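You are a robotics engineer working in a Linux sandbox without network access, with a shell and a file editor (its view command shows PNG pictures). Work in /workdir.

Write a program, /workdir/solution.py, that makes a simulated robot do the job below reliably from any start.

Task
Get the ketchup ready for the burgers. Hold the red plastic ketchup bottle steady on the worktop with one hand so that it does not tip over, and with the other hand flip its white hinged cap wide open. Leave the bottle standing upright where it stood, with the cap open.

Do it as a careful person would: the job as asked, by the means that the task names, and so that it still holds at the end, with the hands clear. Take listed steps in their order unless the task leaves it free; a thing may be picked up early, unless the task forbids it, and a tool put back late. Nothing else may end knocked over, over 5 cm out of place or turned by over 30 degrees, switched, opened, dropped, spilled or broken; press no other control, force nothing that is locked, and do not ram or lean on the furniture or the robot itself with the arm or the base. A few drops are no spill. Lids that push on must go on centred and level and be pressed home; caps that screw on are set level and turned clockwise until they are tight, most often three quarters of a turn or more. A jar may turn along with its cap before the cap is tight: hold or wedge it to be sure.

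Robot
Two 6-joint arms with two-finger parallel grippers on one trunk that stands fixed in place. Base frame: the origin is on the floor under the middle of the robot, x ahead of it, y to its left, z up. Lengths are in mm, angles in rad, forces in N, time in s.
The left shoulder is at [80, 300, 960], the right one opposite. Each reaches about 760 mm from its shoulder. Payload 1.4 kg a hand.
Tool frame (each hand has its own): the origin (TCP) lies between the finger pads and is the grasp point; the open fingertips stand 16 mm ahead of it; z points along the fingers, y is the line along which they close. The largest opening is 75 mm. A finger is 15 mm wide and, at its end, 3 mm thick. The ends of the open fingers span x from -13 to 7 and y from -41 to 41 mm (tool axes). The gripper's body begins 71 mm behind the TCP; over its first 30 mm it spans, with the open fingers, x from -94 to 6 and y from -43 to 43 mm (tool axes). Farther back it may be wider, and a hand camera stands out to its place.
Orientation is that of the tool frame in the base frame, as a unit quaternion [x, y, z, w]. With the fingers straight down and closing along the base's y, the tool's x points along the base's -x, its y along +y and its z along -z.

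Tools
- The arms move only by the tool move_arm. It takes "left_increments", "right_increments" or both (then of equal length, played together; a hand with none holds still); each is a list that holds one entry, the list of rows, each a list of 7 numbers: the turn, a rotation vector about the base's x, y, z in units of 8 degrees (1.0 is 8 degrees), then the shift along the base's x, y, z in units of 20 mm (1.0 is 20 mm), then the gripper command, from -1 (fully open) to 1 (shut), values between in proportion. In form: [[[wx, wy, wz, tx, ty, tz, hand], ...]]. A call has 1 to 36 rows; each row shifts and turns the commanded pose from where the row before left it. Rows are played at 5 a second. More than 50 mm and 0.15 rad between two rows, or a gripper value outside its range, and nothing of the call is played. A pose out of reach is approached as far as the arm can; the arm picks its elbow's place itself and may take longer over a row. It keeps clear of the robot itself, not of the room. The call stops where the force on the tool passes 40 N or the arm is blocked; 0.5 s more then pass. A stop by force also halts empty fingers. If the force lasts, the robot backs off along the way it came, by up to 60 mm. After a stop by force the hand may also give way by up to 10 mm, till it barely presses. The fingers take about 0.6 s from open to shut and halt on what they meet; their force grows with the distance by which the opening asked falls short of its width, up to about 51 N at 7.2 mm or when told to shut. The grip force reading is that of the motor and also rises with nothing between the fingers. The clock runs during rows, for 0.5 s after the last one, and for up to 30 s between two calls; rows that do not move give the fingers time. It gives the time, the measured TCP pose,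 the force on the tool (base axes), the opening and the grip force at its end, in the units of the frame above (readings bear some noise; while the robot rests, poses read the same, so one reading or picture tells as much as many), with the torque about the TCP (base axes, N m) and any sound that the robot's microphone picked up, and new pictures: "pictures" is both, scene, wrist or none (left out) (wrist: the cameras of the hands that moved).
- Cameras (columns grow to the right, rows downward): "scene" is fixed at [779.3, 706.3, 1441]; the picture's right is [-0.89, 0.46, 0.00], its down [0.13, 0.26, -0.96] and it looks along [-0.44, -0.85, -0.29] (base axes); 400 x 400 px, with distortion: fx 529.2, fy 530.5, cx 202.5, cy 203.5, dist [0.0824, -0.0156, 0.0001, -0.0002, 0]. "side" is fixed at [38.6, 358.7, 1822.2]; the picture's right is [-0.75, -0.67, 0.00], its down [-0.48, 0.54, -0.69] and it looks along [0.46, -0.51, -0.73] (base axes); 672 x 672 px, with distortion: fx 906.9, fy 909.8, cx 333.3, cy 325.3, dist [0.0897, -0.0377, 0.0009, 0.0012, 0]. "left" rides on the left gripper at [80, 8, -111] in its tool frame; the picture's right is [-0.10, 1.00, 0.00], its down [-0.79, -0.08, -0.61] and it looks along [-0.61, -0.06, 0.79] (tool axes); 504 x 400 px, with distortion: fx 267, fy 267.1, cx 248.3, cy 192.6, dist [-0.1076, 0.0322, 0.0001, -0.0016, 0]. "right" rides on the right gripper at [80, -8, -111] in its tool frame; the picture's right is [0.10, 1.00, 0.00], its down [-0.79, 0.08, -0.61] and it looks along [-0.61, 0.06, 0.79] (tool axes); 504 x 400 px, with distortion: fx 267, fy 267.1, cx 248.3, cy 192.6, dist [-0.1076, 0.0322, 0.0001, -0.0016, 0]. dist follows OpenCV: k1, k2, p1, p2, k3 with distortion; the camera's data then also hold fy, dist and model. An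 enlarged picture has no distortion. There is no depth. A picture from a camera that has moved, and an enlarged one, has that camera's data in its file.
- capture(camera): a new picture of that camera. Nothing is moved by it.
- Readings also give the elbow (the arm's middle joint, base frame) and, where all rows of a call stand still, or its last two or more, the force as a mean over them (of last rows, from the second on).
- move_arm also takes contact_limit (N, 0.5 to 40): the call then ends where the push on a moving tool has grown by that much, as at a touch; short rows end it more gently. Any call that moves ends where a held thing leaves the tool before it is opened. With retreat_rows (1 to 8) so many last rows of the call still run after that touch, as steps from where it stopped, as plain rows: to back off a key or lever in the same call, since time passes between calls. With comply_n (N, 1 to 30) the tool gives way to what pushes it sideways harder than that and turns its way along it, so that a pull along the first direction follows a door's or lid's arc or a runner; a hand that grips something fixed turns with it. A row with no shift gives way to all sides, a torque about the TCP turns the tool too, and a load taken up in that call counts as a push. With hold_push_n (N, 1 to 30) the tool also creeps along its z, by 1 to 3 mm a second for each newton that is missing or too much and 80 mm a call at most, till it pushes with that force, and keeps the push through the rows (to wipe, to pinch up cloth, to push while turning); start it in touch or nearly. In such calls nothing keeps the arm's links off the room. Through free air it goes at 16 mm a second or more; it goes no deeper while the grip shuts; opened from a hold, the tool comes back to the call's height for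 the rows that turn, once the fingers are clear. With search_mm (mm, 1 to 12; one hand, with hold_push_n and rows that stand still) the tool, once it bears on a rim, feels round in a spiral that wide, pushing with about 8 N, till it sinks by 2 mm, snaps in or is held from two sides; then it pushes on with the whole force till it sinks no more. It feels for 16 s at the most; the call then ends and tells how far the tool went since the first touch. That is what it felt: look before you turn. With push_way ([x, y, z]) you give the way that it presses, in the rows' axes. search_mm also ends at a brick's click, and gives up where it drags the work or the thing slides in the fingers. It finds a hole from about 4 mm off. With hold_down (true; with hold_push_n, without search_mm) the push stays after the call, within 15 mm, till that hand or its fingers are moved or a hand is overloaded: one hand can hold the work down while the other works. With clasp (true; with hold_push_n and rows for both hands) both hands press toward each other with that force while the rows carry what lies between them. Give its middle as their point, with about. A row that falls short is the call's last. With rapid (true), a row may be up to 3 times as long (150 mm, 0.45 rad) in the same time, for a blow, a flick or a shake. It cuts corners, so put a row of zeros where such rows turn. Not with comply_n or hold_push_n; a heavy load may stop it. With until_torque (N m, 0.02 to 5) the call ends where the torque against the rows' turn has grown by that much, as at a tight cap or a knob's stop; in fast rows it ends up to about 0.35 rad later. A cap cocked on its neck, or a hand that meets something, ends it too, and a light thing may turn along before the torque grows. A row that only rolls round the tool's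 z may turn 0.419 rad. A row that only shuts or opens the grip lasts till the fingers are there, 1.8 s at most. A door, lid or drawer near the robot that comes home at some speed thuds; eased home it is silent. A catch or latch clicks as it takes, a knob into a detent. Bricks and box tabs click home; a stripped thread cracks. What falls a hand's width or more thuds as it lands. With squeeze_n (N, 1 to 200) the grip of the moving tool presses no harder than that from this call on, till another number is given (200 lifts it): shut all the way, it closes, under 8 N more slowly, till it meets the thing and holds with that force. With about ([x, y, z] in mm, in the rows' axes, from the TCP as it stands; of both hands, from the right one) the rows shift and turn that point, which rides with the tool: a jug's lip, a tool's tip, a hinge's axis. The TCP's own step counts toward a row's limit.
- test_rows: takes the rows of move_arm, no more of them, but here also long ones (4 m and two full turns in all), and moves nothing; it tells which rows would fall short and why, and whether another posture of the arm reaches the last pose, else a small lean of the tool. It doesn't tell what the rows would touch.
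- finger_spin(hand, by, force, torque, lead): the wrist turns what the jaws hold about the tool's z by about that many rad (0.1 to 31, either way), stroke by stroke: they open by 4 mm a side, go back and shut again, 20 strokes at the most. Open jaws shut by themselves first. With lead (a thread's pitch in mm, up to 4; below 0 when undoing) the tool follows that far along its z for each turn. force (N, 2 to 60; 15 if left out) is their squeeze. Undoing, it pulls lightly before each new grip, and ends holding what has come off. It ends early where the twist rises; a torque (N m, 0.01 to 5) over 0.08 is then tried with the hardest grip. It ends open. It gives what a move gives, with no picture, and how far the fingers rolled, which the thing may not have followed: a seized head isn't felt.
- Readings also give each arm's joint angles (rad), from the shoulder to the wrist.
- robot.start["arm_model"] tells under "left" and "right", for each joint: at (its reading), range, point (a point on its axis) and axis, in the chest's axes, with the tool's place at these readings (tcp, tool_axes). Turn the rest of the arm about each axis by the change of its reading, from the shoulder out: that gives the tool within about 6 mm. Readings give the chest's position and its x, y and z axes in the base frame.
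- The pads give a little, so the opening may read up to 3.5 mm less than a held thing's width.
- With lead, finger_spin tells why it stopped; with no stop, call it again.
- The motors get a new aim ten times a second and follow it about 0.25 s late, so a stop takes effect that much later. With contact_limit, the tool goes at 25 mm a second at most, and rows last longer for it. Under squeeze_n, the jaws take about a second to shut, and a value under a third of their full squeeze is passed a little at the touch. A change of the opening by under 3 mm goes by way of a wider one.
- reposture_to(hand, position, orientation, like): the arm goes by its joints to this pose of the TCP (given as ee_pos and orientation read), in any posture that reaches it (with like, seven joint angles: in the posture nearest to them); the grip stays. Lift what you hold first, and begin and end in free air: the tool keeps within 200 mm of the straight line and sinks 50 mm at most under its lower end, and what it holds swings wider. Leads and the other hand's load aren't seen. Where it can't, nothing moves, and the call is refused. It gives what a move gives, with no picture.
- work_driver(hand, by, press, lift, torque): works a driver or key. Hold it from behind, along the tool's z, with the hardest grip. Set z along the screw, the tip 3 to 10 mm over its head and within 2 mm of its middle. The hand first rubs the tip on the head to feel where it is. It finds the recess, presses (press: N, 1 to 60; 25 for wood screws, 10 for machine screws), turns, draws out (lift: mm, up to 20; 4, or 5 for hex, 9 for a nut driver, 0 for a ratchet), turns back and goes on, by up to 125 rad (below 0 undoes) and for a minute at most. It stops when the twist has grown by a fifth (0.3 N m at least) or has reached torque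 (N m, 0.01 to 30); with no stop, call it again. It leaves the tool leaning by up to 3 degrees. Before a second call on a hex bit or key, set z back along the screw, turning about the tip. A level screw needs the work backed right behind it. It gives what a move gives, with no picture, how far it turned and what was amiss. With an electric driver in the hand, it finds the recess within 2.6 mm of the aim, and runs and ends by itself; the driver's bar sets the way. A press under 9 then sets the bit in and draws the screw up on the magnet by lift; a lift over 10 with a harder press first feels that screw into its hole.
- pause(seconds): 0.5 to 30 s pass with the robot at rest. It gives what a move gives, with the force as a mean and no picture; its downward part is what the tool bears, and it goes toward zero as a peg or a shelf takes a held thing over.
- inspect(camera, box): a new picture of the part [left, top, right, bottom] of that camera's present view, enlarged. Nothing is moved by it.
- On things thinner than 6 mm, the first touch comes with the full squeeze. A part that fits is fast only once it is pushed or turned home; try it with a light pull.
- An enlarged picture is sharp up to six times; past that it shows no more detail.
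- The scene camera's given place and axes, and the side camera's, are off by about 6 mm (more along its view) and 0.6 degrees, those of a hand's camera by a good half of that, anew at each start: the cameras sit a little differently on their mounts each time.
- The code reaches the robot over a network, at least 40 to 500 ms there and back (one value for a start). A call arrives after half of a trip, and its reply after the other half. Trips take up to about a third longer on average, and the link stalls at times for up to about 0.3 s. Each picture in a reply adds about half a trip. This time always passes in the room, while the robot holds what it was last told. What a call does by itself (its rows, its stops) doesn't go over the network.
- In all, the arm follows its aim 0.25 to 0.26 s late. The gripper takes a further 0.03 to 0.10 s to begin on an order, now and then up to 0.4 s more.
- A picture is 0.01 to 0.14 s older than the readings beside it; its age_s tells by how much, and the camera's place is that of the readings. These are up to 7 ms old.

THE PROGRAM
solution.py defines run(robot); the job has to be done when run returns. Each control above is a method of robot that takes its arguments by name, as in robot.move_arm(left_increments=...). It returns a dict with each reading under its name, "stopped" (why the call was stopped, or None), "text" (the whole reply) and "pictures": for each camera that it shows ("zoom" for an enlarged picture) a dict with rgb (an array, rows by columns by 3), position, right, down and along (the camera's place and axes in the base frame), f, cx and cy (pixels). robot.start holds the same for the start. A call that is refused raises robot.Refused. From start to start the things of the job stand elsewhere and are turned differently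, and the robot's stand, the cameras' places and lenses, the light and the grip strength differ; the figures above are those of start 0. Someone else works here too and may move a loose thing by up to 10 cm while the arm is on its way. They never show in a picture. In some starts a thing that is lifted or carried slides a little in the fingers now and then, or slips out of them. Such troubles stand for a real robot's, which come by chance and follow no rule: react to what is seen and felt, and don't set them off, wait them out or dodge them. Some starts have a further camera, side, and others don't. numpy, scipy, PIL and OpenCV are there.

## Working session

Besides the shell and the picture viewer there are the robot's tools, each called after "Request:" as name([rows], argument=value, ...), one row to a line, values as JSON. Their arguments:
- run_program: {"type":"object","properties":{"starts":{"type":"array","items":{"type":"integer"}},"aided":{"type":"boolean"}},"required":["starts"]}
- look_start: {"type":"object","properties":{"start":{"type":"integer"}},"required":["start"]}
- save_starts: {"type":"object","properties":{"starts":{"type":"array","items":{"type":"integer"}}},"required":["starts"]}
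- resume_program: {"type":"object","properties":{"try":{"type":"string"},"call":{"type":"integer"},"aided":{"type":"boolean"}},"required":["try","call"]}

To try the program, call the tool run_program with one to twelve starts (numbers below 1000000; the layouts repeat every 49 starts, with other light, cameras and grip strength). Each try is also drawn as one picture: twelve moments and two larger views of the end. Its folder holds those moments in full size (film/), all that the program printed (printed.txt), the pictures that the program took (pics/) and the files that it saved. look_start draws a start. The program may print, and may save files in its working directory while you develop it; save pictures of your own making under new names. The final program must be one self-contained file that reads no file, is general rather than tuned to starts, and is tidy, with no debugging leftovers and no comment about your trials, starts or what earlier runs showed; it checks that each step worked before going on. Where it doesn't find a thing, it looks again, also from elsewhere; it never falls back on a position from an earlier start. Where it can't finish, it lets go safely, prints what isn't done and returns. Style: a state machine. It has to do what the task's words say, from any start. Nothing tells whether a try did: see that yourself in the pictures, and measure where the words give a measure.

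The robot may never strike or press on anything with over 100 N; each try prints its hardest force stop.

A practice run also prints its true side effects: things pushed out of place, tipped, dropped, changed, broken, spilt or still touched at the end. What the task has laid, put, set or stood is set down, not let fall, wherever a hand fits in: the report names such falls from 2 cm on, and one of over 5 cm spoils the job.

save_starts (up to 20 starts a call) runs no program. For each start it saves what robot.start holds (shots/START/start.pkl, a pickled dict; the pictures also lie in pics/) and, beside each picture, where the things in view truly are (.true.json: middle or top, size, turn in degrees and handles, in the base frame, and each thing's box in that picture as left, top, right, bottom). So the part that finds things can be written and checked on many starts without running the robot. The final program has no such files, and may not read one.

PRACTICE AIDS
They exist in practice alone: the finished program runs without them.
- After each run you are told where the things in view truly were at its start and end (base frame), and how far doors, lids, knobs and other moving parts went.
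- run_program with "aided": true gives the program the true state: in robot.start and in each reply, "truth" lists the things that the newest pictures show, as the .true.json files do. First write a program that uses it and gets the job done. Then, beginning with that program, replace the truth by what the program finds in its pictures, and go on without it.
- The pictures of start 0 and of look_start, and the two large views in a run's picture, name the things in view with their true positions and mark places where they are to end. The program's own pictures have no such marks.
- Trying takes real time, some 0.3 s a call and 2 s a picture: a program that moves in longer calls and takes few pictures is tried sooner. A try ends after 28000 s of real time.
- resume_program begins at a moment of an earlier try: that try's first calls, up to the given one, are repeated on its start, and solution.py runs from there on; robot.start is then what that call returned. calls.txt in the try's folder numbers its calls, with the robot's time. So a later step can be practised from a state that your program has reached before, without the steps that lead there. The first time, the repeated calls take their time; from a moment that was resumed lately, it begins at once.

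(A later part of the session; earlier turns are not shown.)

Request:
run_program(starts=[26,21,33,34,17,36,0,19,11,30,25,38], aided=true)

```text
start 26: the program ran to its end; ended at 70 s after 89 calls; force stops 1, the hardest at 40 N; side effects: ketchup is still touched; picture: runs/033_start26/film.png
truly, at the start (base frame, mm): tomato ketchup bottle middle [561.0, 55.0, 1008.0], turned -53.0 degrees; tomato ketchup bottle flip lid middle [561.0, 55.0, 1110.0], turned to -0.0 degrees (shut 0.0, open 150.0); kitchen roll middle [478.0, -417.0, 1025.0], turned -60.0 degrees; dish brush middle [450.0, -625.0, 930.0], turned -78.0 degrees; bun top middle [731.0, 282.0, 931.0]; serving platter middle [732.0, 225.0, 920.0], turned -90.0 degrees; tongs middle [668.0, 566.0, 925.0], turned 92.0 degrees; bun top middle [731.0, 169.0, 931.0]
truly, at the end (base frame, mm): tomato ketchup bottle middle [558.0, 47.0, 1009.0]; tomato ketchup bottle flip lid middle [553.0, 39.0, 1110.0], turned to -0.0 degrees (shut 0.0, open 150.0); bun top middle [731.0, 169.0, 931.0]; serving platter middle [732.0, 225.0, 920.0], turned -90.0 degrees; bun top middle [731.0, 282.0, 931.0]; mayonnaise tub middle [878.0, -197.0, 946.0], turned -90.0 degrees
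truly, parts that move: tomato ketchup bottle flip lid turns from 0 (shut) to 150 (open) degrees: -0 at the start, -0 to 0.4 on the way, -0 at the end
holder left gamma 30 strain 0.0 0.7
z 186 sq 200
   pre #41 b [-2,-5,1] piv [-4,-10,-1] 1121.0 LID -0.0 loc [0,0,187] w 60.0 0 wh 45.1 
   pinch #43 b [-2,-6,1] piv [-5,-12,0] 1120.0 LID -0.0 loc [6,-1,209] w 28.0 0 wh 44.7 
   swing #45 b [-2,-6,1] piv [-4,-12,0] 1120.0 LID -0.0 loc [4,-1,208] w 28.0 0 wh 44.7 
   let go #47 b [-2,-6,1] piv [-4,-12,0] 1120.0 LID -0.0 loc [5,-1,211] w 59.8 0 wh 44.7 
   pre #62 b [-2,-6,1] piv [-4,-12,0] 1121.0 LID -0.0 loc [0,0,182] w 59.8 0 wh 44.3 
   pinch #64 b [-3,-7,1] piv [-6,-14,0] 1121.0 LID -0.0 loc [9,-3,206] w 28.1 0 wh 44.2 
   swing #66 b [-2,-7,1] piv [-5,-14,0] 1120.0 LID -0.0 loc [6,-1,212] w 28.1 0 wh 44.2 
   let go #68 b [-2,-7,1] piv [-5,-14,0] 1120.0 LID -0.0 loc [7,-2,208] w 60.2 0 wh 44.2 
   pre #83 b [-2,-7,1] piv [-5,-14,0] 1121.0 LID -0.0 loc [0,0,188] w 60.2 0 wh 44.2 
   STOP call 84 stopped in row 3 (right hand): the force on the tool passed its limit at 40 N (the readings are from after the
   pinch #85 b [-4,-9,1] piv [-9,-19,0] 1121.0 LID -0.0 loc [10,1,204] w 28.1 0 wh 44.2 
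   swing #87 b [-4,-8,1] piv [-7,-16,0] 1122.0 LID -0.0 loc [5,1,206] w 28.1 0 wh 43.8 
   let go #89 b [-3,-8,1] piv [-7,-16,1] 1122.0 LID -0.0 loc [5,1,207] w 60.4 0 wh 43.8

start 21: the program ran to its end; ended at 96 s after 86 calls; force stops 0; side effects: ketchup is still touched; picture: runs/033_start21/film.png
truly, at the start (base frame, mm): tomato ketchup bottle middle [535.0, 56.0, 1008.0], turned -49.0 degrees; tomato ketchup bottle flip lid middle [535.0, 56.0, 1110.0], turned to -0.0 degrees (shut 0.0, open 150.0); kitchen roll middle [528.0, -467.0, 1025.0], turned -60.0 degrees
truly, at the end (base frame, mm): tomato ketchup bottle middle [533.0, 49.0, 1009.0]; tomato ketchup bottle flip lid middle [530.0, 41.0, 1110.0], turned to -0.0 degrees (shut 0.0, open 150.0); bun top middle [781.0, 119.0, 931.0]; serving platter middle [782.0, 175.0, 920.0], turned -90.0 degrees; bun top middle [781.0, 232.0, 931.0]
truly, parts that move: tomato ketchup bottle flip lid turns from 0 (shut) to 150 (open) degrees: -0 at the start, -0 to 0.4 on the way, -0 at the end
holder left gamma 30 strain 0.0 0.5
z 186 sq 30
   pre #41 b [-1,-4,1] piv [-3,-8,-1] 1117.0 LID -0.0 loc [0,-1,183] w 59.9 0 wh 44.3 
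   pinch #43 b [-1,-3,1] piv [-2,-6,0] 1118.0 LID 0.3 loc [5,0,219] w 27.7 0 wh 43.9 
   swing #45 b [-1,-3,1] piv [-1,-6,-1] 1122.0 LID 0.3 loc [6,-3,229] w 27.7 0 wh 43.6 
   let go #47 b [-1,-3,1] piv [-1,-6,-1] 1121.0 LID 0.2 loc [3,-2,225] w 59.8 0 wh 43.6 
   pre #60 b [-1,-3,1] piv [0,-7,-1] 1122.0 LID 0.1 loc [-1,-1,182] w 59.8 0 wh 43.6 
   pinch #62 b [-1,-4,1] piv [-1,-8,0] 1122.0 LID -0.0 loc [4,-2,196] w 38.7 31 wh 43.6 CLICK
   swing #64 b [-2,-7,1] piv [-4,-14,0] 1124.0 LID -0.0 loc [6,0,216] w 28.5 0 wh 43.5 
   let go #66 b [-2,-7,1] piv [-4,-14,0] 1124.0 LID -0.0 loc [5,0,212] w 60.5 0 wh 43.5 
   pre #80 b [-1,-6,1] piv [-2,-12,0] 1121.0 LID -0.0 loc [0,1,187] w 60.6 0 wh 43.7 
   pinch #82 b [-1,-6,1] piv [-2,-12,0] 1120.0 LID -0.0 loc [4,1,216] w 28.1 0 wh 43.7 
   swing #84 b [-1,-6,1] piv [-2,-12,0] 1119.0 LID -0.0 loc [5,1,246] w 28.1 0 wh 43.7 
   let go #86 b [-2,-7,1] piv [-4,-15,0] 1121.0 LID -0.0 loc [6,-1,224] w 59.8 0 wh 43.7

start 33: the program ran to its end; ended at 53 s after 47 calls; force stops 0; side effects: ketchup is still touched; picture: runs/033_start33/film.png
truly, at the start (base frame, mm): tomato ketchup bottle middle [561.0, 7.0, 1008.0], turned -129.0 degrees; tomato ketchup bottle flip lid middle [561.0, 7.0, 1110.0], turned to -0.0 degrees (shut 0.0, open 150.0); kitchen roll middle [478.0, -417.0, 1025.0], turned -60.0 degrees; dish brush middle [450.0, -625.0, 930.0], turned -78.0 degrees; bun top middle [731.0, 282.0, 931.0]; serving platter middle [732.0, 225.0, 920.0], turned -90.0 degrees; bun top middle [731.0, 169.0, 931.0]
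truly, at the end (base frame, mm): tomato ketchup bottle middle [563.0, 12.0, 1010.0]; tomato ketchup bottle flip lid middle [567.0, 15.0, 1120.0], turned to 28.6 degrees (shut 0.0, open 150.0); bun top middle [731.0, 169.0, 931.0]; serving platter middle [732.0, 225.0, 920.0], turned -90.0 degrees; bun top middle [731.0, 282.0, 931.0]; mayonnaise tub middle [878.0, -197.0, 946.0], turned -90.0 degrees; kitchen roll middle [478.0, -417.0, 1025.0], turned -60.0 degrees; pale chopping board middle [891.0, -268.0, 911.0], turned -89.0 degrees; chopping board middle [895.0, -271.0, 920.0], turned -88.0 degrees
truly, parts that move: tomato ketchup bottle flip lid turns from 0 (shut) to 150 (open) degrees: -0 at the start, -0 to 28.6 on the way, 28.6 at the end
holder right gamma -30 strain 0.0 0.5
z 182 sq 200
   pre #41 b [1,4,0] piv [3,9,-1] 1118.0 LID 0.3 loc [2,1,185] w 59.9 0 wh 44.9 
   pinch #43 b [0,6,1] piv [1,14,-1] 1112.0 LID 0.4 loc [7,2,198] w 40.0 57 wh 45.2 
   swing #45 b [2,5,2] piv [4,11,0] 1110.0 LID 21.5 loc [12,-2,217] w 27.9 0 wh 44.5 CLICK
   let go #47 b [2,5,2] piv [3,11,0] 1110.0 LID 28.6 loc [10,-3,218] w 59.9 0 wh 44.5

start 34: the program ran to its end; ended at 72 s after 84 calls; force stops 0; side effects: ketchup is still touched; picture: runs/033_start34/film.png
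truly, at the start (base frame, mm): tomato ketchup bottle middle [504.0, -17.0, 1008.0], turned -127.0 degrees; tomato ketchup bottle flip lid middle [504.0, -17.0, 1110.0], turned to -0.0 degrees (shut 0.0, open 150.0); kitchen roll middle [428.0, -417.0, 1025.0], turned -60.0 degrees; dish brush middle [400.0, -625.0, 930.0], turned -78.0 degrees; washing-up liquid middle [410.0, -800.0, 979.0], turned -90.0 degrees; bun top middle [681.0, 282.0, 931.0]; sponge middle [550.0, -680.0, 926.0]; serving platter middle [682.0, 225.0, 920.0], turned -90.0 degrees; bun top middle [681.0, 169.0, 931.0]; tongs middle [618.0, 566.0, 925.0], turned 92.0 degrees; tap lever middle [654.0, -595.0, 965.0], turned to -0.0 degrees (shut 0.0, open 50.0)
truly, at the end (base frame, mm): tomato ketchup bottle middle [500.0, -9.0, 1009.0]; tomato ketchup bottle flip lid middle [496.0, -1.0, 1109.0], turned to -0.0 degrees (shut 0.0, open 150.0); bun top middle [681.0, 169.0, 931.0]; serving platter middle [682.0, 225.0, 920.0], turned -90.0 degrees; bun top middle [681.0, 282.0, 931.0]; mayonnaise tub middle [828.0, -197.0, 946.0], turned -90.0 degrees; kitchen roll middle [428.0, -417.0, 1025.0], turned -60.0 degrees; pale chopping board middle [841.0, -268.0, 911.0], turned -89.0 degrees; chopping board middle [845.0, -271.0, 920.0], turned -88.0 degrees
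truly, parts that move: tomato ketchup bottle flip lid turns from 0 (shut) to 150 (open) degrees: -0 at the start, -0 to 0.4 on the way, -0 at the end; tap lever turns from 0 (shut) to 50 (open) degrees: -0 at the start, -0 to -0 on the way, -0 at the end; washing-up liquid pump slides from 0 (shut) to 13 (open) mm: -0 at the start, -0 to -0 on the way, -0 at the end
holder right gamma -30 strain 0.0 0.0
z 190 sq 30
   pre #38 b [-2,3,0] piv [-3,7,-1] 1124.0 LID -0.0 loc [1,-1,189] w 59.9 0 wh 45.0 
   pinch #40 b [-1,4,0] piv [-2,7,-1] 1121.0 LID 0.2 loc [8,2,210] w 28.2 0 wh 45.0 
   swing #42 b [-1,4,1] piv [-2,7,-1] 1120.0 LID 0.0 loc [7,4,204] w 28.2 0 wh 44.4 
   let go #44 b [-1,4,1] piv [-2,8,-1] 1118.0 LID 0.2 loc [9,5,204] w 60.4 0 wh 44.4 
   pre #59 b [-1,4,1] piv [-3,8,-1] 1118.0 LID 0.4 loc [-1,-1,189] w 60.4 0 wh 44.4 
   pinch #61 b [-1,4,1] piv [-2,8,-1] 1124.0 LID -0.0 loc [3,2,214] w 27.8 0 wh 44.4 
   swing #63 b [-1,4,1] piv [-2,9,0] 1128.0 LID -0.0 loc [6,5,204] w 27.8 0 wh 44.4 
   let go #65 b [-1,4,1] piv [-3,9,0] 1128.0 LID -0.0 loc [5,5,219] w 59.7 0 wh 44.4 
   pre #78 b [-2,5,1] piv [-4,10,0] 1128.0 LID -0.0 loc [1,0,187] w 59.7 0 wh 44.6 
   pinch #80 b [-3,7,1] piv [-7,14,0] 1125.0 LID -0.0 loc [6,2,212] w 28.0 0 wh 44.6 
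   swing #82 b [-4,8,1] piv [-8,16,0] 1125.0 LID -0.0 loc [7,2,210] w 28.0 0 wh 44.4 
   let go #84 b [-4,8,1] piv [-7,16,0] 1123.0 LID -0.0 loc [7,2,210] w 60.1 0 wh 44.4

start 17: the program ran to its end; ended at 76 s after 83 calls; force stops 1, the hardest at 40 N; side effects: ketchup is still touched; picture: runs/033_start17/film.png
truly, at the start (base frame, mm): tomato ketchup bottle middle [537.0, 65.0, 1008.0], turned -47.0 degrees; tomato ketchup bottle flip lid middle [537.0, 65.0, 1110.0], turned to -0.0 degrees (shut 0.0, open 150.0); kitchen roll middle [478.0, -467.0, 1025.0], turned -60.0 degrees; tongs middle [668.0, 516.0, 925.0], turned 92.0 degrees; bun top middle [731.0, 232.0, 931.0]; dish brush middle [450.0, -675.0, 930.0], turned -78.0 degrees; serving platter middle [732.0, 175.0, 920.0], turned -90.0 degrees
truly, at the end (base frame, mm): tomato ketchup bottle middle [550.0, 70.0, 1008.0]; tomato ketchup bottle flip lid middle [562.0, 77.0, 1108.0], turned to 0.1 degrees (shut 0.0, open 150.0); bun top middle [731.0, 119.0, 931.0]; serving platter middle [732.0, 175.0, 920.0], turned -90.0 degrees; bun top middle [731.0, 232.0, 931.0]
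truly, parts that move: tomato ketchup bottle flip lid turns from 0 (shut) to 150 (open) degrees: -0 at the start, -0 to 0.5 on the way, 0.1 at the end
holder left gamma -25 strain 0.0 0.0
z 186 sq 200
   STOP call 35 stopped in row 2 (right hand): the force on the tool passed its limit at 40 N (the readings are from after the
   pre #42 b [17,8,1] piv [30,17,-6] 1129.0 LID -0.0 loc [25,-12,202] w 60.1 0 wh 44.4 
   pinch #44 b [14,6,1] piv [26,14,-6] 1124.0 LID 0.1 loc [32,-19,214] w 27.7 0 wh 44.1 
   swing #46 b [14,6,1] piv [26,13,-5] 1124.0 LID 0.3 loc [34,-18,222] w 27.7 0 wh 44.5 
   let go #48 b [14,6,1] piv [26,13,-5] 1123.0 LID 0.2 loc [34,-19,216] w 60.1 0 wh 44.2 
   pre #61 b [13,5,0] piv [24,12,-6] 1126.0 LID -0.0 loc [0,0,186] w 60.1 0 wh 44.5 
   pinch #63 b [13,5,0] piv [24,12,-6] 1123.0 LID 0.1 loc [-2,-1,184] w 28.3 0 wh 44.3 
   swing #65 b [13,5,0] piv [24,11,-5] 1124.0 LID 0.3 loc [-8,-3,190] w 28.3 0 wh 44.3 
   let go #67 b [13,5,0] piv [24,12,-5] 1120.0 LID 0.4 loc [-8,-6,195] w 60.3 0 wh 44.3 
   pre #77 b [13,5,0] piv [24,11,-5] 1126.0 LID 0.1 loc [-1,0,185] w 60.3 0 wh 44.3 
   pinch #79 b [13,5,0] piv [25,12,-5] 1124.0 LID 0.2 loc [-3,-1,185] w 27.1 7 wh 44.4 
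   swing #81 b [13,5,1] piv [24,11,-5] 1125.0 LID -0.0 loc [-7,-3,188] w 27.0 5 wh 44.4 
   let go #83 b [13,5,0] piv [24,12,-5] 1125.0 LID 0.2 loc [-9,-3,191] w 59.4 0 wh 44.4

start 36: the program ran to its end; ended at 76 s after 86 calls; force stops 0; side effects: ketchup is still touched; picture: runs/033_start36/film.png
truly, at the start (base frame, mm): tomato ketchup bottle middle [456.0, -41.0, 1008.0], turned -50.0 degrees; tomato ketchup bottle flip lid middle [456.0, -41.0, 1110.0], turned to -0.0 degrees (shut 0.0, open 150.0); kitchen roll middle [478.0, -417.0, 1025.0], turned -60.0 degrees; dish brush middle [450.0, -625.0, 930.0], turned -78.0 degrees; bun top middle [731.0, 282.0, 931.0]; serving platter middle [732.0, 225.0, 920.0], turned -90.0 degrees; tongs middle [668.0, 566.0, 925.0], turned 92.0 degrees; bun top middle [731.0, 169.0, 931.0]
truly, at the end (base frame, mm): tomato ketchup bottle middle [457.0, -46.0, 1010.0]; tomato ketchup bottle flip lid middle [460.0, -49.0, 1117.0], turned to 19.7 degrees (shut 0.0, open 150.0); bun top middle [731.0, 169.0, 931.0]; serving platter middle [732.0, 225.0, 920.0], turned -90.0 degrees; kitchen roll middle [478.0, -417.0, 1025.0], turned -60.0 degrees; bun top middle [731.0, 282.0, 931.0]
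truly, parts that move: tomato ketchup bottle flip lid turns from 0 (shut) to 150 (open) degrees: -0 at the start, -0 to 20.1 on the way, 19.7 at the end
holder left gamma 45 strain 0.0 0.6
z 186 sq 40
   pre #43 b [0,-3,0] piv [1,-7,-2] 1123.0 LID 0.2 loc [0,1,187] w 59.9 0 wh 44.9 
   pinch #45 b [1,-4,1] piv [2,-9,-1] 1115.0 LID 0.3 loc [10,-1,212] w 30.0 0 wh 44.9 
   swing #47 b [0,-5,1] piv [1,-9,-1] 1124.0 LID -0.0 loc [14,0,214] w 27.3 0 wh 44.9 
   let go #49 b [0,-5,1] piv [1,-9,-1] 1121.0 LID -0.0 loc [13,0,213] w 60.6 0 wh 44.9 
   pre #61 b [0,-5,1] piv [1,-10,-1] 1122.0 LID 0.1 loc [1,0,187] w 60.6 0 wh 44.2 
   pinch #63 b [0,-6,2] piv [1,-12,0] 1125.0 LID -0.0 loc [6,1,220] w 28.2 0 wh 44.2 
   swing #65 b [-1,-6,1] piv [0,-13,-1] 1121.0 LID 0.1 loc [8,-3,211] w 28.2 0 wh 44.1 
   let go #67 b [-3,-8,1] piv [-4,-16,0] 1125.0 LID -0.0 loc [10,-4,216] w 60.0 0 wh 44.1 
   pre #80 b [-2,-6,1] piv [-3,-12,0] 1117.0 LID 0.0 loc [0,0,187] w 60.2 0 wh 44.2 
   pinch #82 b [1,-5,2] piv [2,-9,0] 1110.0 LID 20.1 loc [13,0,220] w 27.6 0 wh 44.1 
   swing #84 b [1,-5,2] piv [2,-9,0] 1110.0 LID 19.7 loc [17,-2,214] w 27.6 0 wh 44.2 
   let go #86 b [1,-5,2] piv [2,-9,0] 1110.0 LID 19.7 loc [17,-3,216] w 59.8 0 wh 44.2

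start 0: the program ran to its end; ended at 105 s after 87 calls; force stops 0; side effects: ketchup is still touched; picture: runs/033_start0/film.png
truly, at the start (base frame, mm): tomato ketchup bottle middle [514.0, 23.0, 1008.0], turned 153.0 degrees; tomato ketchup bottle flip lid middle [514.0, 23.0, 1110.0], turned to -0.0 degrees (shut 0.0, open 150.0); kitchen roll middle [478.0, -517.0, 1025.0], turned -60.0 degrees; bun top middle [731.0, 182.0, 931.0]
truly, at the end (base frame, mm): tomato ketchup bottle middle [520.0, 29.0, 1009.0]; tomato ketchup bottle flip lid middle [526.0, 34.0, 1110.0], turned to -0.0 degrees (shut 0.0, open 150.0); bun top middle [731.0, 69.0, 931.0]; serving platter middle [732.0, 125.0, 920.0], turned -90.0 degrees; bun top middle [731.0, 182.0, 931.0]
truly, parts that move: tomato ketchup bottle flip lid turns from 0 (shut) to 150 (open) degrees: -0 at the start, -0 to 0.2 on the way, -0 at the end
holder left gamma -150 strain 0.0 1.1
z 186 sq 200
   pre #39 b [4,4,1] piv [9,8,0] 1125.0 LID -0.0 loc [-41,15,183] w 60.0 0 wh 45.8 
   pinch #41 b [4,4,1] piv [7,8,0] 1125.0 LID -0.0 loc [-40,13,183] w 28.3 1 wh 45.8 
   swing #43 b [4,4,1] piv [7,8,0] 1126.0 LID -0.0 loc [-37,2,171] w 28.3 1 wh 45.9 
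   let go #45 b [3,2,1] piv [6,4,-1] 1126.0 LID -0.0 loc [-42,-9,174] w 59.9 0 wh 45.9 
   pre #60 b [4,4,1] piv [8,8,0] 1125.0 LID -0.0 loc [-23,16,185] w 60.4 0 wh 45.8 
   pinch #62 b [4,4,1] piv [6,7,0] 1123.0 LID -0.0 loc [-25,7,185] w 28.4 2 wh 45.4 
   swing #64 b [3,4,1] piv [5,7,0] 1123.0 LID -0.0 loc [-23,-1,193] w 28.5 2 wh 45.7 
   let go #66 b [4,3,1] piv [7,6,0] 1123.0 LID -0.0 loc [-26,-4,177] w 59.9 0 wh 45.6 
   pre #81 b [5,4,1] piv [8,8,0] 1122.0 LID -0.0 loc [-18,15,200] w 60.3 0 wh 45.7 
   pinch #83 b [5,5,1] piv [8,9,0] 1123.0 LID -0.0 loc [-21,9,200] w 28.2 0 wh 45.7 
   swing #85 b [5,4,1] piv [8,8,0] 1122.0 LID -0.0 loc [-18,16,207] w 28.3 0 wh 45.7 
   let go #87 b [6,6,1] piv [11,11,0] 1119.0 LID -0.0 loc [-20,22,193] w 60.1 0 wh 45.7

start 19: the program ran to its end; ended at 83 s after 67 calls; force stops 0; side effects: ketchup is still touched; picture: runs/033_start19/film.png
truly, at the start (base frame, mm): tomato ketchup bottle middle [473.0, 43.0, 1008.0], turned 154.0 degrees; tomato ketchup bottle flip lid middle [473.0, 43.0, 1110.0], turned to -0.0 degrees (shut 0.0, open 150.0); kitchen roll middle [528.0, -417.0, 1025.0], turned -60.0 degrees
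truly, at the end (base frame, mm): tomato ketchup bottle middle [478.0, 44.0, 1010.0]; tomato ketchup bottle flip lid middle [482.0, 41.0, 1122.0], turned to 35.7 degrees (shut 0.0, open 150.0); bun top middle [781.0, 169.0, 931.0]; serving platter middle [782.0, 225.0, 920.0], turned -90.0 degrees; bun top middle [781.0, 282.0, 931.0]; kitchen roll middle [528.0, -417.0, 1025.0], turned -60.0 degrees
truly, parts that move: tomato ketchup bottle flip lid turns from 0 (shut) to 150 (open) degrees: -0 at the start, -0 to 35.7 on the way, 35.7 at the end
holder left gamma -150 strain 0.0 0.6
z 186 sq 30
   pre #41 b [5,2,1] piv [10,4,0] 1117.0 LID -0.0 loc [0,1,187] w 59.9 0 wh 44.9 
   pinch #43 b [6,4,1] piv [13,9,0] 1122.0 LID -0.0 loc [-4,-5,204] w 38.2 20 wh 44.9 
   swing #45 b [5,2,1] piv [12,5,0] 1108.0 LID 0.7 loc [-2,2,224] w 26.1 0 wh 45.1 
   let go #47 b [5,2,1] piv [12,5,0] 1108.0 LID 0.7 loc [-5,3,221] w 60.2 0 wh 45.1 
   pre #61 b [5,1,1] piv [10,3,-1] 1108.0 LID 0.7 loc [-1,0,187] w 60.2 0 wh 45.1 
   pinch #63 b [5,1,2] piv [9,1,0] 1110.0 LID 32.7 loc [-4,3,184] w 29.3 15 wh 45.0 
   swing #65 b [5,2,3] piv [11,3,1] 1111.0 LID 35.6 loc [-3,2,179] w 29.2 14 wh 45.0 
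   let go #67 b [5,1,2] piv [11,3,0] 1110.0 LID 35.7 loc [-4,-2,182] w 60.2 0 wh 44.7

start 11: the program ran to its end; ended at 84 s after 92 calls; force stops 1, the hardest at 40 N; side effects: ketchup lid is still touched; ketchup is still touched; picture: runs/033_start11/film.png
truly, at the start (base frame, mm): tomato ketchup bottle middle [489.0, 70.0, 1008.0], turned 47.0 degrees; tomato ketchup bottle flip lid middle [489.0, 70.0, 1110.0], turned to -0.0 degrees (shut 0.0, open 150.0); kitchen roll middle [528.0, -367.0, 1025.0], turned -60.0 degrees; dish brush middle [500.0, -575.0, 930.0], turned -78.0 degrees
truly, at the end (base frame, mm): tomato ketchup bottle middle [498.0, 69.0, 1009.0]; tomato ketchup bottle flip lid middle [510.0, 75.0, 1108.0], turned to 0.2 degrees (shut 0.0, open 150.0); bun top middle [781.0, 219.0, 931.0]; serving platter middle [782.0, 275.0, 920.0], turned -90.0 degrees; bun top middle [781.0, 332.0, 931.0]; kitchen roll middle [528.0, -367.0, 1025.0], turned -60.0 degrees
truly, parts that move: tomato ketchup bottle flip lid turns from 0 (shut) to 150 (open) degrees: -0 at the start, -0 to 41.8 on the way, 0.2 at the end
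holder right gamma 150 strain 0.0 0.4
z 182 sq 200
   pre #44 b [6,-2,0] piv [13,-4,-1] 1116.0 LID 0.1 loc [4,-1,189] w 60.0 0 wh 46.2 
   STOP call 45 stopped in row 1 (left hand): the force on the tool passed its limit at 40 N (the readings are from after the 
   pinch #46 b [12,2,5] piv [28,10,2] 1114.0 LID 40.0 loc [-9,21,208] w 37.5 55 wh 44.2 
   swing #48 b [9,2,3] piv [22,10,1] 1110.0 LID 30.3 loc [-10,13,216] w 39.1 54 wh 41.0 
   let go #50 b [8,2,1] piv [20,11,-2] 1106.0 LID 0.4 loc [-5,0,205] w 60.4 0 wh 41.2 CLICK
   pre #65 b [9,0,0] piv [21,7,-2] 1106.0 LID 0.3 loc [0,4,184] w 60.1 0 wh 40.1 
   pinch #67 b [8,0,1] piv [20,7,-1] 1106.0 LID -0.0 loc [8,7,190] w 36.7 47 wh 40.1 
   swing #69 b [8,0,1] piv [20,8,-2] 1106.0 LID 0.3 loc [8,0,209] w 28.4 0 wh 40.6 
   let go #71 b [8,0,1] piv [20,8,-2] 1106.0 LID 0.3 loc [8,-1,208] w 60.2 0 wh 40.6 
   pre #86 b [9,-1,0] piv [22,5,-2] 1106.0 LID 0.3 loc [1,3,184] w 60.3 0 wh 40.1 
   pinch #88 b [8,-2,1] piv [20,4,-1] 1107.0 LID -0.0 loc [5,6,186] w 38.2 59 wh 40.6 
   swing #90 b [10,-1,1] piv [23,4,-1] 1107.0 LID -0.0 loc [5,5,200] w 38.0 59 wh 40.3 
   let go #92 b [9,-1,1] piv [21,5,-1] 1107.0 LID -0.0 loc [10,-6,198] w 60.5 1 wh 40.3

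start 30: the program ran to its end; ended at 79 s after 87 calls; force stops 1, the hardest at 40 N; side effects: ketchup is still touched; picture: runs/033_start30/film.png
truly, at the start (base frame, mm): tomato ketchup bottle middle [519.0, 96.0, 1008.0], turned 44.0 degrees; tomato ketchup bottle flip lid middle [519.0, 96.0, 1110.0], turned to -0.0 degrees (shut 0.0, open 150.0); kitchen roll middle [478.0, -417.0, 1025.0], turned -60.0 degrees; dish brush middle [450.0, -625.0, 930.0], turned -78.0 degrees; bun top middle [731.0, 282.0, 931.0]; serving platter middle [732.0, 225.0, 920.0], turned -90.0 degrees; tongs middle [668.0, 566.0, 925.0], turned 92.0 degrees; bun top middle [731.0, 169.0, 931.0]
truly, at the end (base frame, mm): tomato ketchup bottle middle [526.0, 94.0, 1009.0]; tomato ketchup bottle flip lid middle [534.0, 91.0, 1110.0], turned to 0.8 degrees (shut 0.0, open 150.0); bun top middle [731.0, 169.0, 931.0]; serving platter middle [732.0, 225.0, 920.0], turned -90.0 degrees; bun top middle [731.0, 282.0, 931.0]
truly, parts that move: tomato ketchup bottle flip lid turns from 0 (shut) to 150 (open) degrees: -0 at the start, -0 to 19.6 on the way, 0.8 at the end
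holder right gamma 150 strain 0.0 0.6
z 190 sq 30
   pre #43 b [6,-3,1] piv [12,-5,0] 1114.0 LID -0.0 loc [1,-1,191] w 60.0 0 wh 45.5 
   pinch #45 b [7,-2,1] piv [14,-4,0] 1114.0 LID -0.0 loc [2,6,197] w 41.2 32 wh 45.5 
   swing #47 b [8,-3,2] piv [16,-5,1] 1121.0 LID -0.0 loc [0,5,206] w 28.3 0 wh 45.1 
   let go #49 b [8,-3,2] piv [17,-6,1] 1120.0 LID -0.0 loc [0,5,207] w 60.6 0 wh 45.5 
   pre #61 b [8,-4,1] piv [17,-6,1] 1117.0 LID -0.0 loc [0,1,189] w 60.6 0 wh 45.3 
   pinch #63 b [10,-6,1] piv [20,-10,1] 1117.0 LID -0.0 loc [1,4,209] w 39.9 31 wh 44.9 
   swing #65 b [11,-7,1] piv [22,-12,1] 1116.0 LID -0.0 loc [6,1,215] w 28.0 0 wh 45.0 
   let go #67 b [11,-7,1] piv [22,-12,1] 1116.0 LID -0.0 loc [6,1,214] w 59.5 0 wh 45.0 
   pre #81 b [11,-6,1] piv [23,-11,1] 1115.0 LID -0.0 loc [-1,0,187] w 59.5 0 wh 45.1 
   STOP call 82 stopped in row 3 (left hand): the force on the tool passed its limit at 40 N (the readings are from after the 
   pinch #83 b [9,-4,3] piv [18,-8,2] 1111.0 LID 19.6 loc [0,1,200] w 39.1 21 wh 45.1 
   swing #85 b [7,-2,1] piv [16,-3,0] 1109.0 LID 0.8 loc [-2,-1,210] w 29.1 0 wh 45.0 CLICK
   let go #87 b [7,-2,1] piv [16,-3,0] 1109.0 LID 0.8 loc [-1,0,211] w 60.2 0 wh 45.0

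start 25: the program ran to its end; ended at 113 s after 86 calls; force stops 0; side effects: ketchup is still touched; picture: runs/033_start25/film.png
truly, at the start (base frame, mm): tomato ketchup bottle middle [526.0, 9.0, 1008.0], turned 49.0 degrees; tomato ketchup bottle flip lid middle [526.0, 9.0, 1110.0], turned to -0.0 degrees (shut 0.0, open 150.0); kitchen roll middle [578.0, -417.0, 1025.0], turned -60.0 degrees; dish brush middle [550.0, -625.0, 930.0], turned -78.0 degrees; bun top middle [831.0, 282.0, 931.0]; serving platter middle [832.0, 225.0, 920.0], turned -90.0 degrees
truly, at the end (base frame, mm): tomato ketchup bottle middle [543.0, 1.0, 1009.0]; tomato ketchup bottle flip lid middle [551.0, 2.0, 1110.0], turned to -0.0 degrees (shut 0.0, open 150.0); bun top middle [831.0, 169.0, 931.0]; serving platter middle [832.0, 225.0, 920.0], turned -90.0 degrees; kitchen roll middle [578.0, -417.0, 1025.0], turned -60.0 degrees; bun top middle [831.0, 282.0, 931.0]
truly, parts that move: tomato ketchup bottle flip lid turns from 0 (shut) to 150 (open) degrees: -0 at the start, -0 to 0.4 on the way, -0 at the end
holder right gamma -155 strain 0.0 0.0
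z 186 sq 200
   pre #39 b [30,-23,-1] piv [51,-37,-1] 1114.0 LID -0.0 loc [6,-12,193] w 60.9 5 wh 45.3 
   pinch #41 b [30,-21,0] piv [50,-33,0] 1108.0 LID -0.0 loc [4,-23,194] w 29.5 8 wh 45.3 
   swing #43 b [19,-10,1] piv [27,-9,0] 1117.0 LID -0.0 loc [27,115,195] w 28.0 0 wh 44.7 
   let go #45 b [19,-9,1] piv [27,-9,0] 1124.0 LID -0.0 loc [27,116,197] w 60.0 0 wh 44.7 
   pre #60 b [18,-9,1] piv [26,-8,0] 1117.0 LID -0.0 loc [-9,-3,197] w 60.0 0 wh 44.3 
   pinch #62 b [18,-9,1] piv [26,-8,0] 1118.0 LID -0.0 loc [-10,-2,196] w 28.0 0 wh 44.4 
   swing #64 b [18,-9,1] piv [26,-8,0] 1117.0 LID -0.0 loc [-6,-3,190] w 28.0 0 wh 44.4 
   let go #66 b [17,-8,1] piv [24,-6,0] 1117.0 LID -0.0 loc [-6,-3,192] w 60.3 0 wh 44.3 
   pre #80 b [17,-8,1] piv [25,-5,0] 1118.0 LID -0.0 loc [-13,-4,196] w 60.3 0 wh 43.4 
   pinch #82 b [18,-8,1] piv [26,-6,0] 1116.0 LID -0.0 loc [-12,-1,194] w 28.1 0 wh 43.4 
   swing #84 b [18,-8,1] piv [26,-6,0] 1117.0 LID 0.0 loc [-9,-1,186] w 28.1 1 wh 43.4 
   let go #86 b [18,-8,1] piv [25,-6,0] 1118.0 LID -0.0 loc [-8,-2,190] w 60.2 0 wh 43.4

start 38: the program ran to its end; ended at 117 s after 92 calls; force stops 2, the hardest at 40 N; side effects: ketchup is still touched; picture: runs/033_start38/film.png
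truly, at the start (base frame, mm): tomato ketchup bottle middle [505.0, -4.0, 1008.0], turned 141.0 degrees; tomato ketchup bottle flip lid middle [505.0, -4.0, 1110.0], turned to -0.0 degrees (shut 0.0, open 150.0); kitchen roll middle [378.0, -417.0, 1025.0], turned -60.0 degrees; bun top middle [631.0, 282.0, 931.0]; serving platter middle [632.0, 225.0, 920.0], turned -90.0 degrees; bun top middle [631.0, 169.0, 931.0]; dish brush middle [350.0, -625.0, 930.0], turned -78.0 degrees; tongs middle [568.0, 566.0, 925.0], turned 92.0 degrees; sponge middle [500.0, -680.0, 926.0]
truly, at the end (base frame, mm): tomato ketchup bottle middle [512.0, -5.0, 1009.0]; tomato ketchup bottle flip lid middle [519.0, -6.0, 1109.0], turned to 0.6 degrees (shut 0.0, open 150.0); bun top middle [631.0, 169.0, 931.0]; serving platter middle [632.0, 225.0, 920.0], turned -90.0 degrees; bun top middle [631.0, 282.0, 931.0]; mayonnaise tub middle [778.0, -197.0, 946.0], turned -90.0 degrees; pale chopping board middle [791.0, -268.0, 911.0], turned -89.0 degrees; chopping board middle [795.0, -271.0, 920.0], turned -88.0 degrees; kitchen roll middle [378.0, -417.0, 1025.0], turned -60.0 degrees
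truly, parts that move: tomato ketchup bottle flip lid turns from 0 (shut) to 150 (open) degrees: -0 at the start, -0 to 25.1 on the way, 0.6 at the end; tap lever turns from 0 (shut) to 50 (open) degrees: -0 at the start, -0 to -0 on the way, -0 at the end
holder left gamma -135 strain 0.0 1.1
z 186 sq 40
   pre #44 b [4,4,1] piv [10,8,0] 1114.0 LID -0.0 loc [-22,9,181] w 59.8 0 wh 46.3 
   pinch #46 b [4,4,1] piv [10,8,0] 1125.0 LID -0.0 loc [-22,-1,177] w 29.4 13 wh 46.3 
   swing #48 b [6,7,1] piv [13,14,1] 1119.0 LID -0.0 loc [-18,0,175] w 28.3 7 wh 46.3 
   let go #50 b [4,4,1] piv [9,8,0] 1122.0 LID -0.0 loc [-20,0,175] w 60.0 0 wh 46.2 
   pre #65 b [4,3,1] piv [9,7,0] 1122.0 LID -0.0 loc [-17,4,186] w 60.0 0 wh 46.1 
   STOP call 66 stopped in row 3 (right hand): the force on the tool passed its limit at 40 N (the readings are from after the
   pinch #67 b [4,3,2] piv [9,7,0] 1118.0 LID 8.7 loc [-16,0,204] w 37.5 19 wh 46.2 
   swing #69 b [4,2,1] piv [9,4,-1] 1109.0 LID 0.8 loc [-16,3,217] w 28.1 0 wh 44.8 CLICK
   let go #71 b [4,2,1] piv [9,3,-1] 1108.0 LID 0.8 loc [-17,6,210] w 59.8 0 wh 44.8 
   pre #86 b [3,1,0] piv [8,2,-1] 1108.0 LID 0.8 loc [-12,2,182] w 59.8 0 wh 44.4 
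   STOP call 87 stopped in row 1 (right hand): the force on the tool passed its limit at 40 N (the readings are from after the
   pinch #88 b [12,-2,3] piv [26,-4,1] 1112.0 LID 25.1 loc [-23,-19,189] w 38.9 51 wh 44.0 
   swing #90 b [8,-1,1] piv [16,-1,-1] 1109.0 LID 0.8 loc [-18,-19,218] w 28.1 0 wh 44.0 CLICK
   let go #92 b [7,-1,1] piv [14,-2,-1] 1109.0 LID 0.8 loc [-16,-18,224] w 60.1 0 wh 44.0
```

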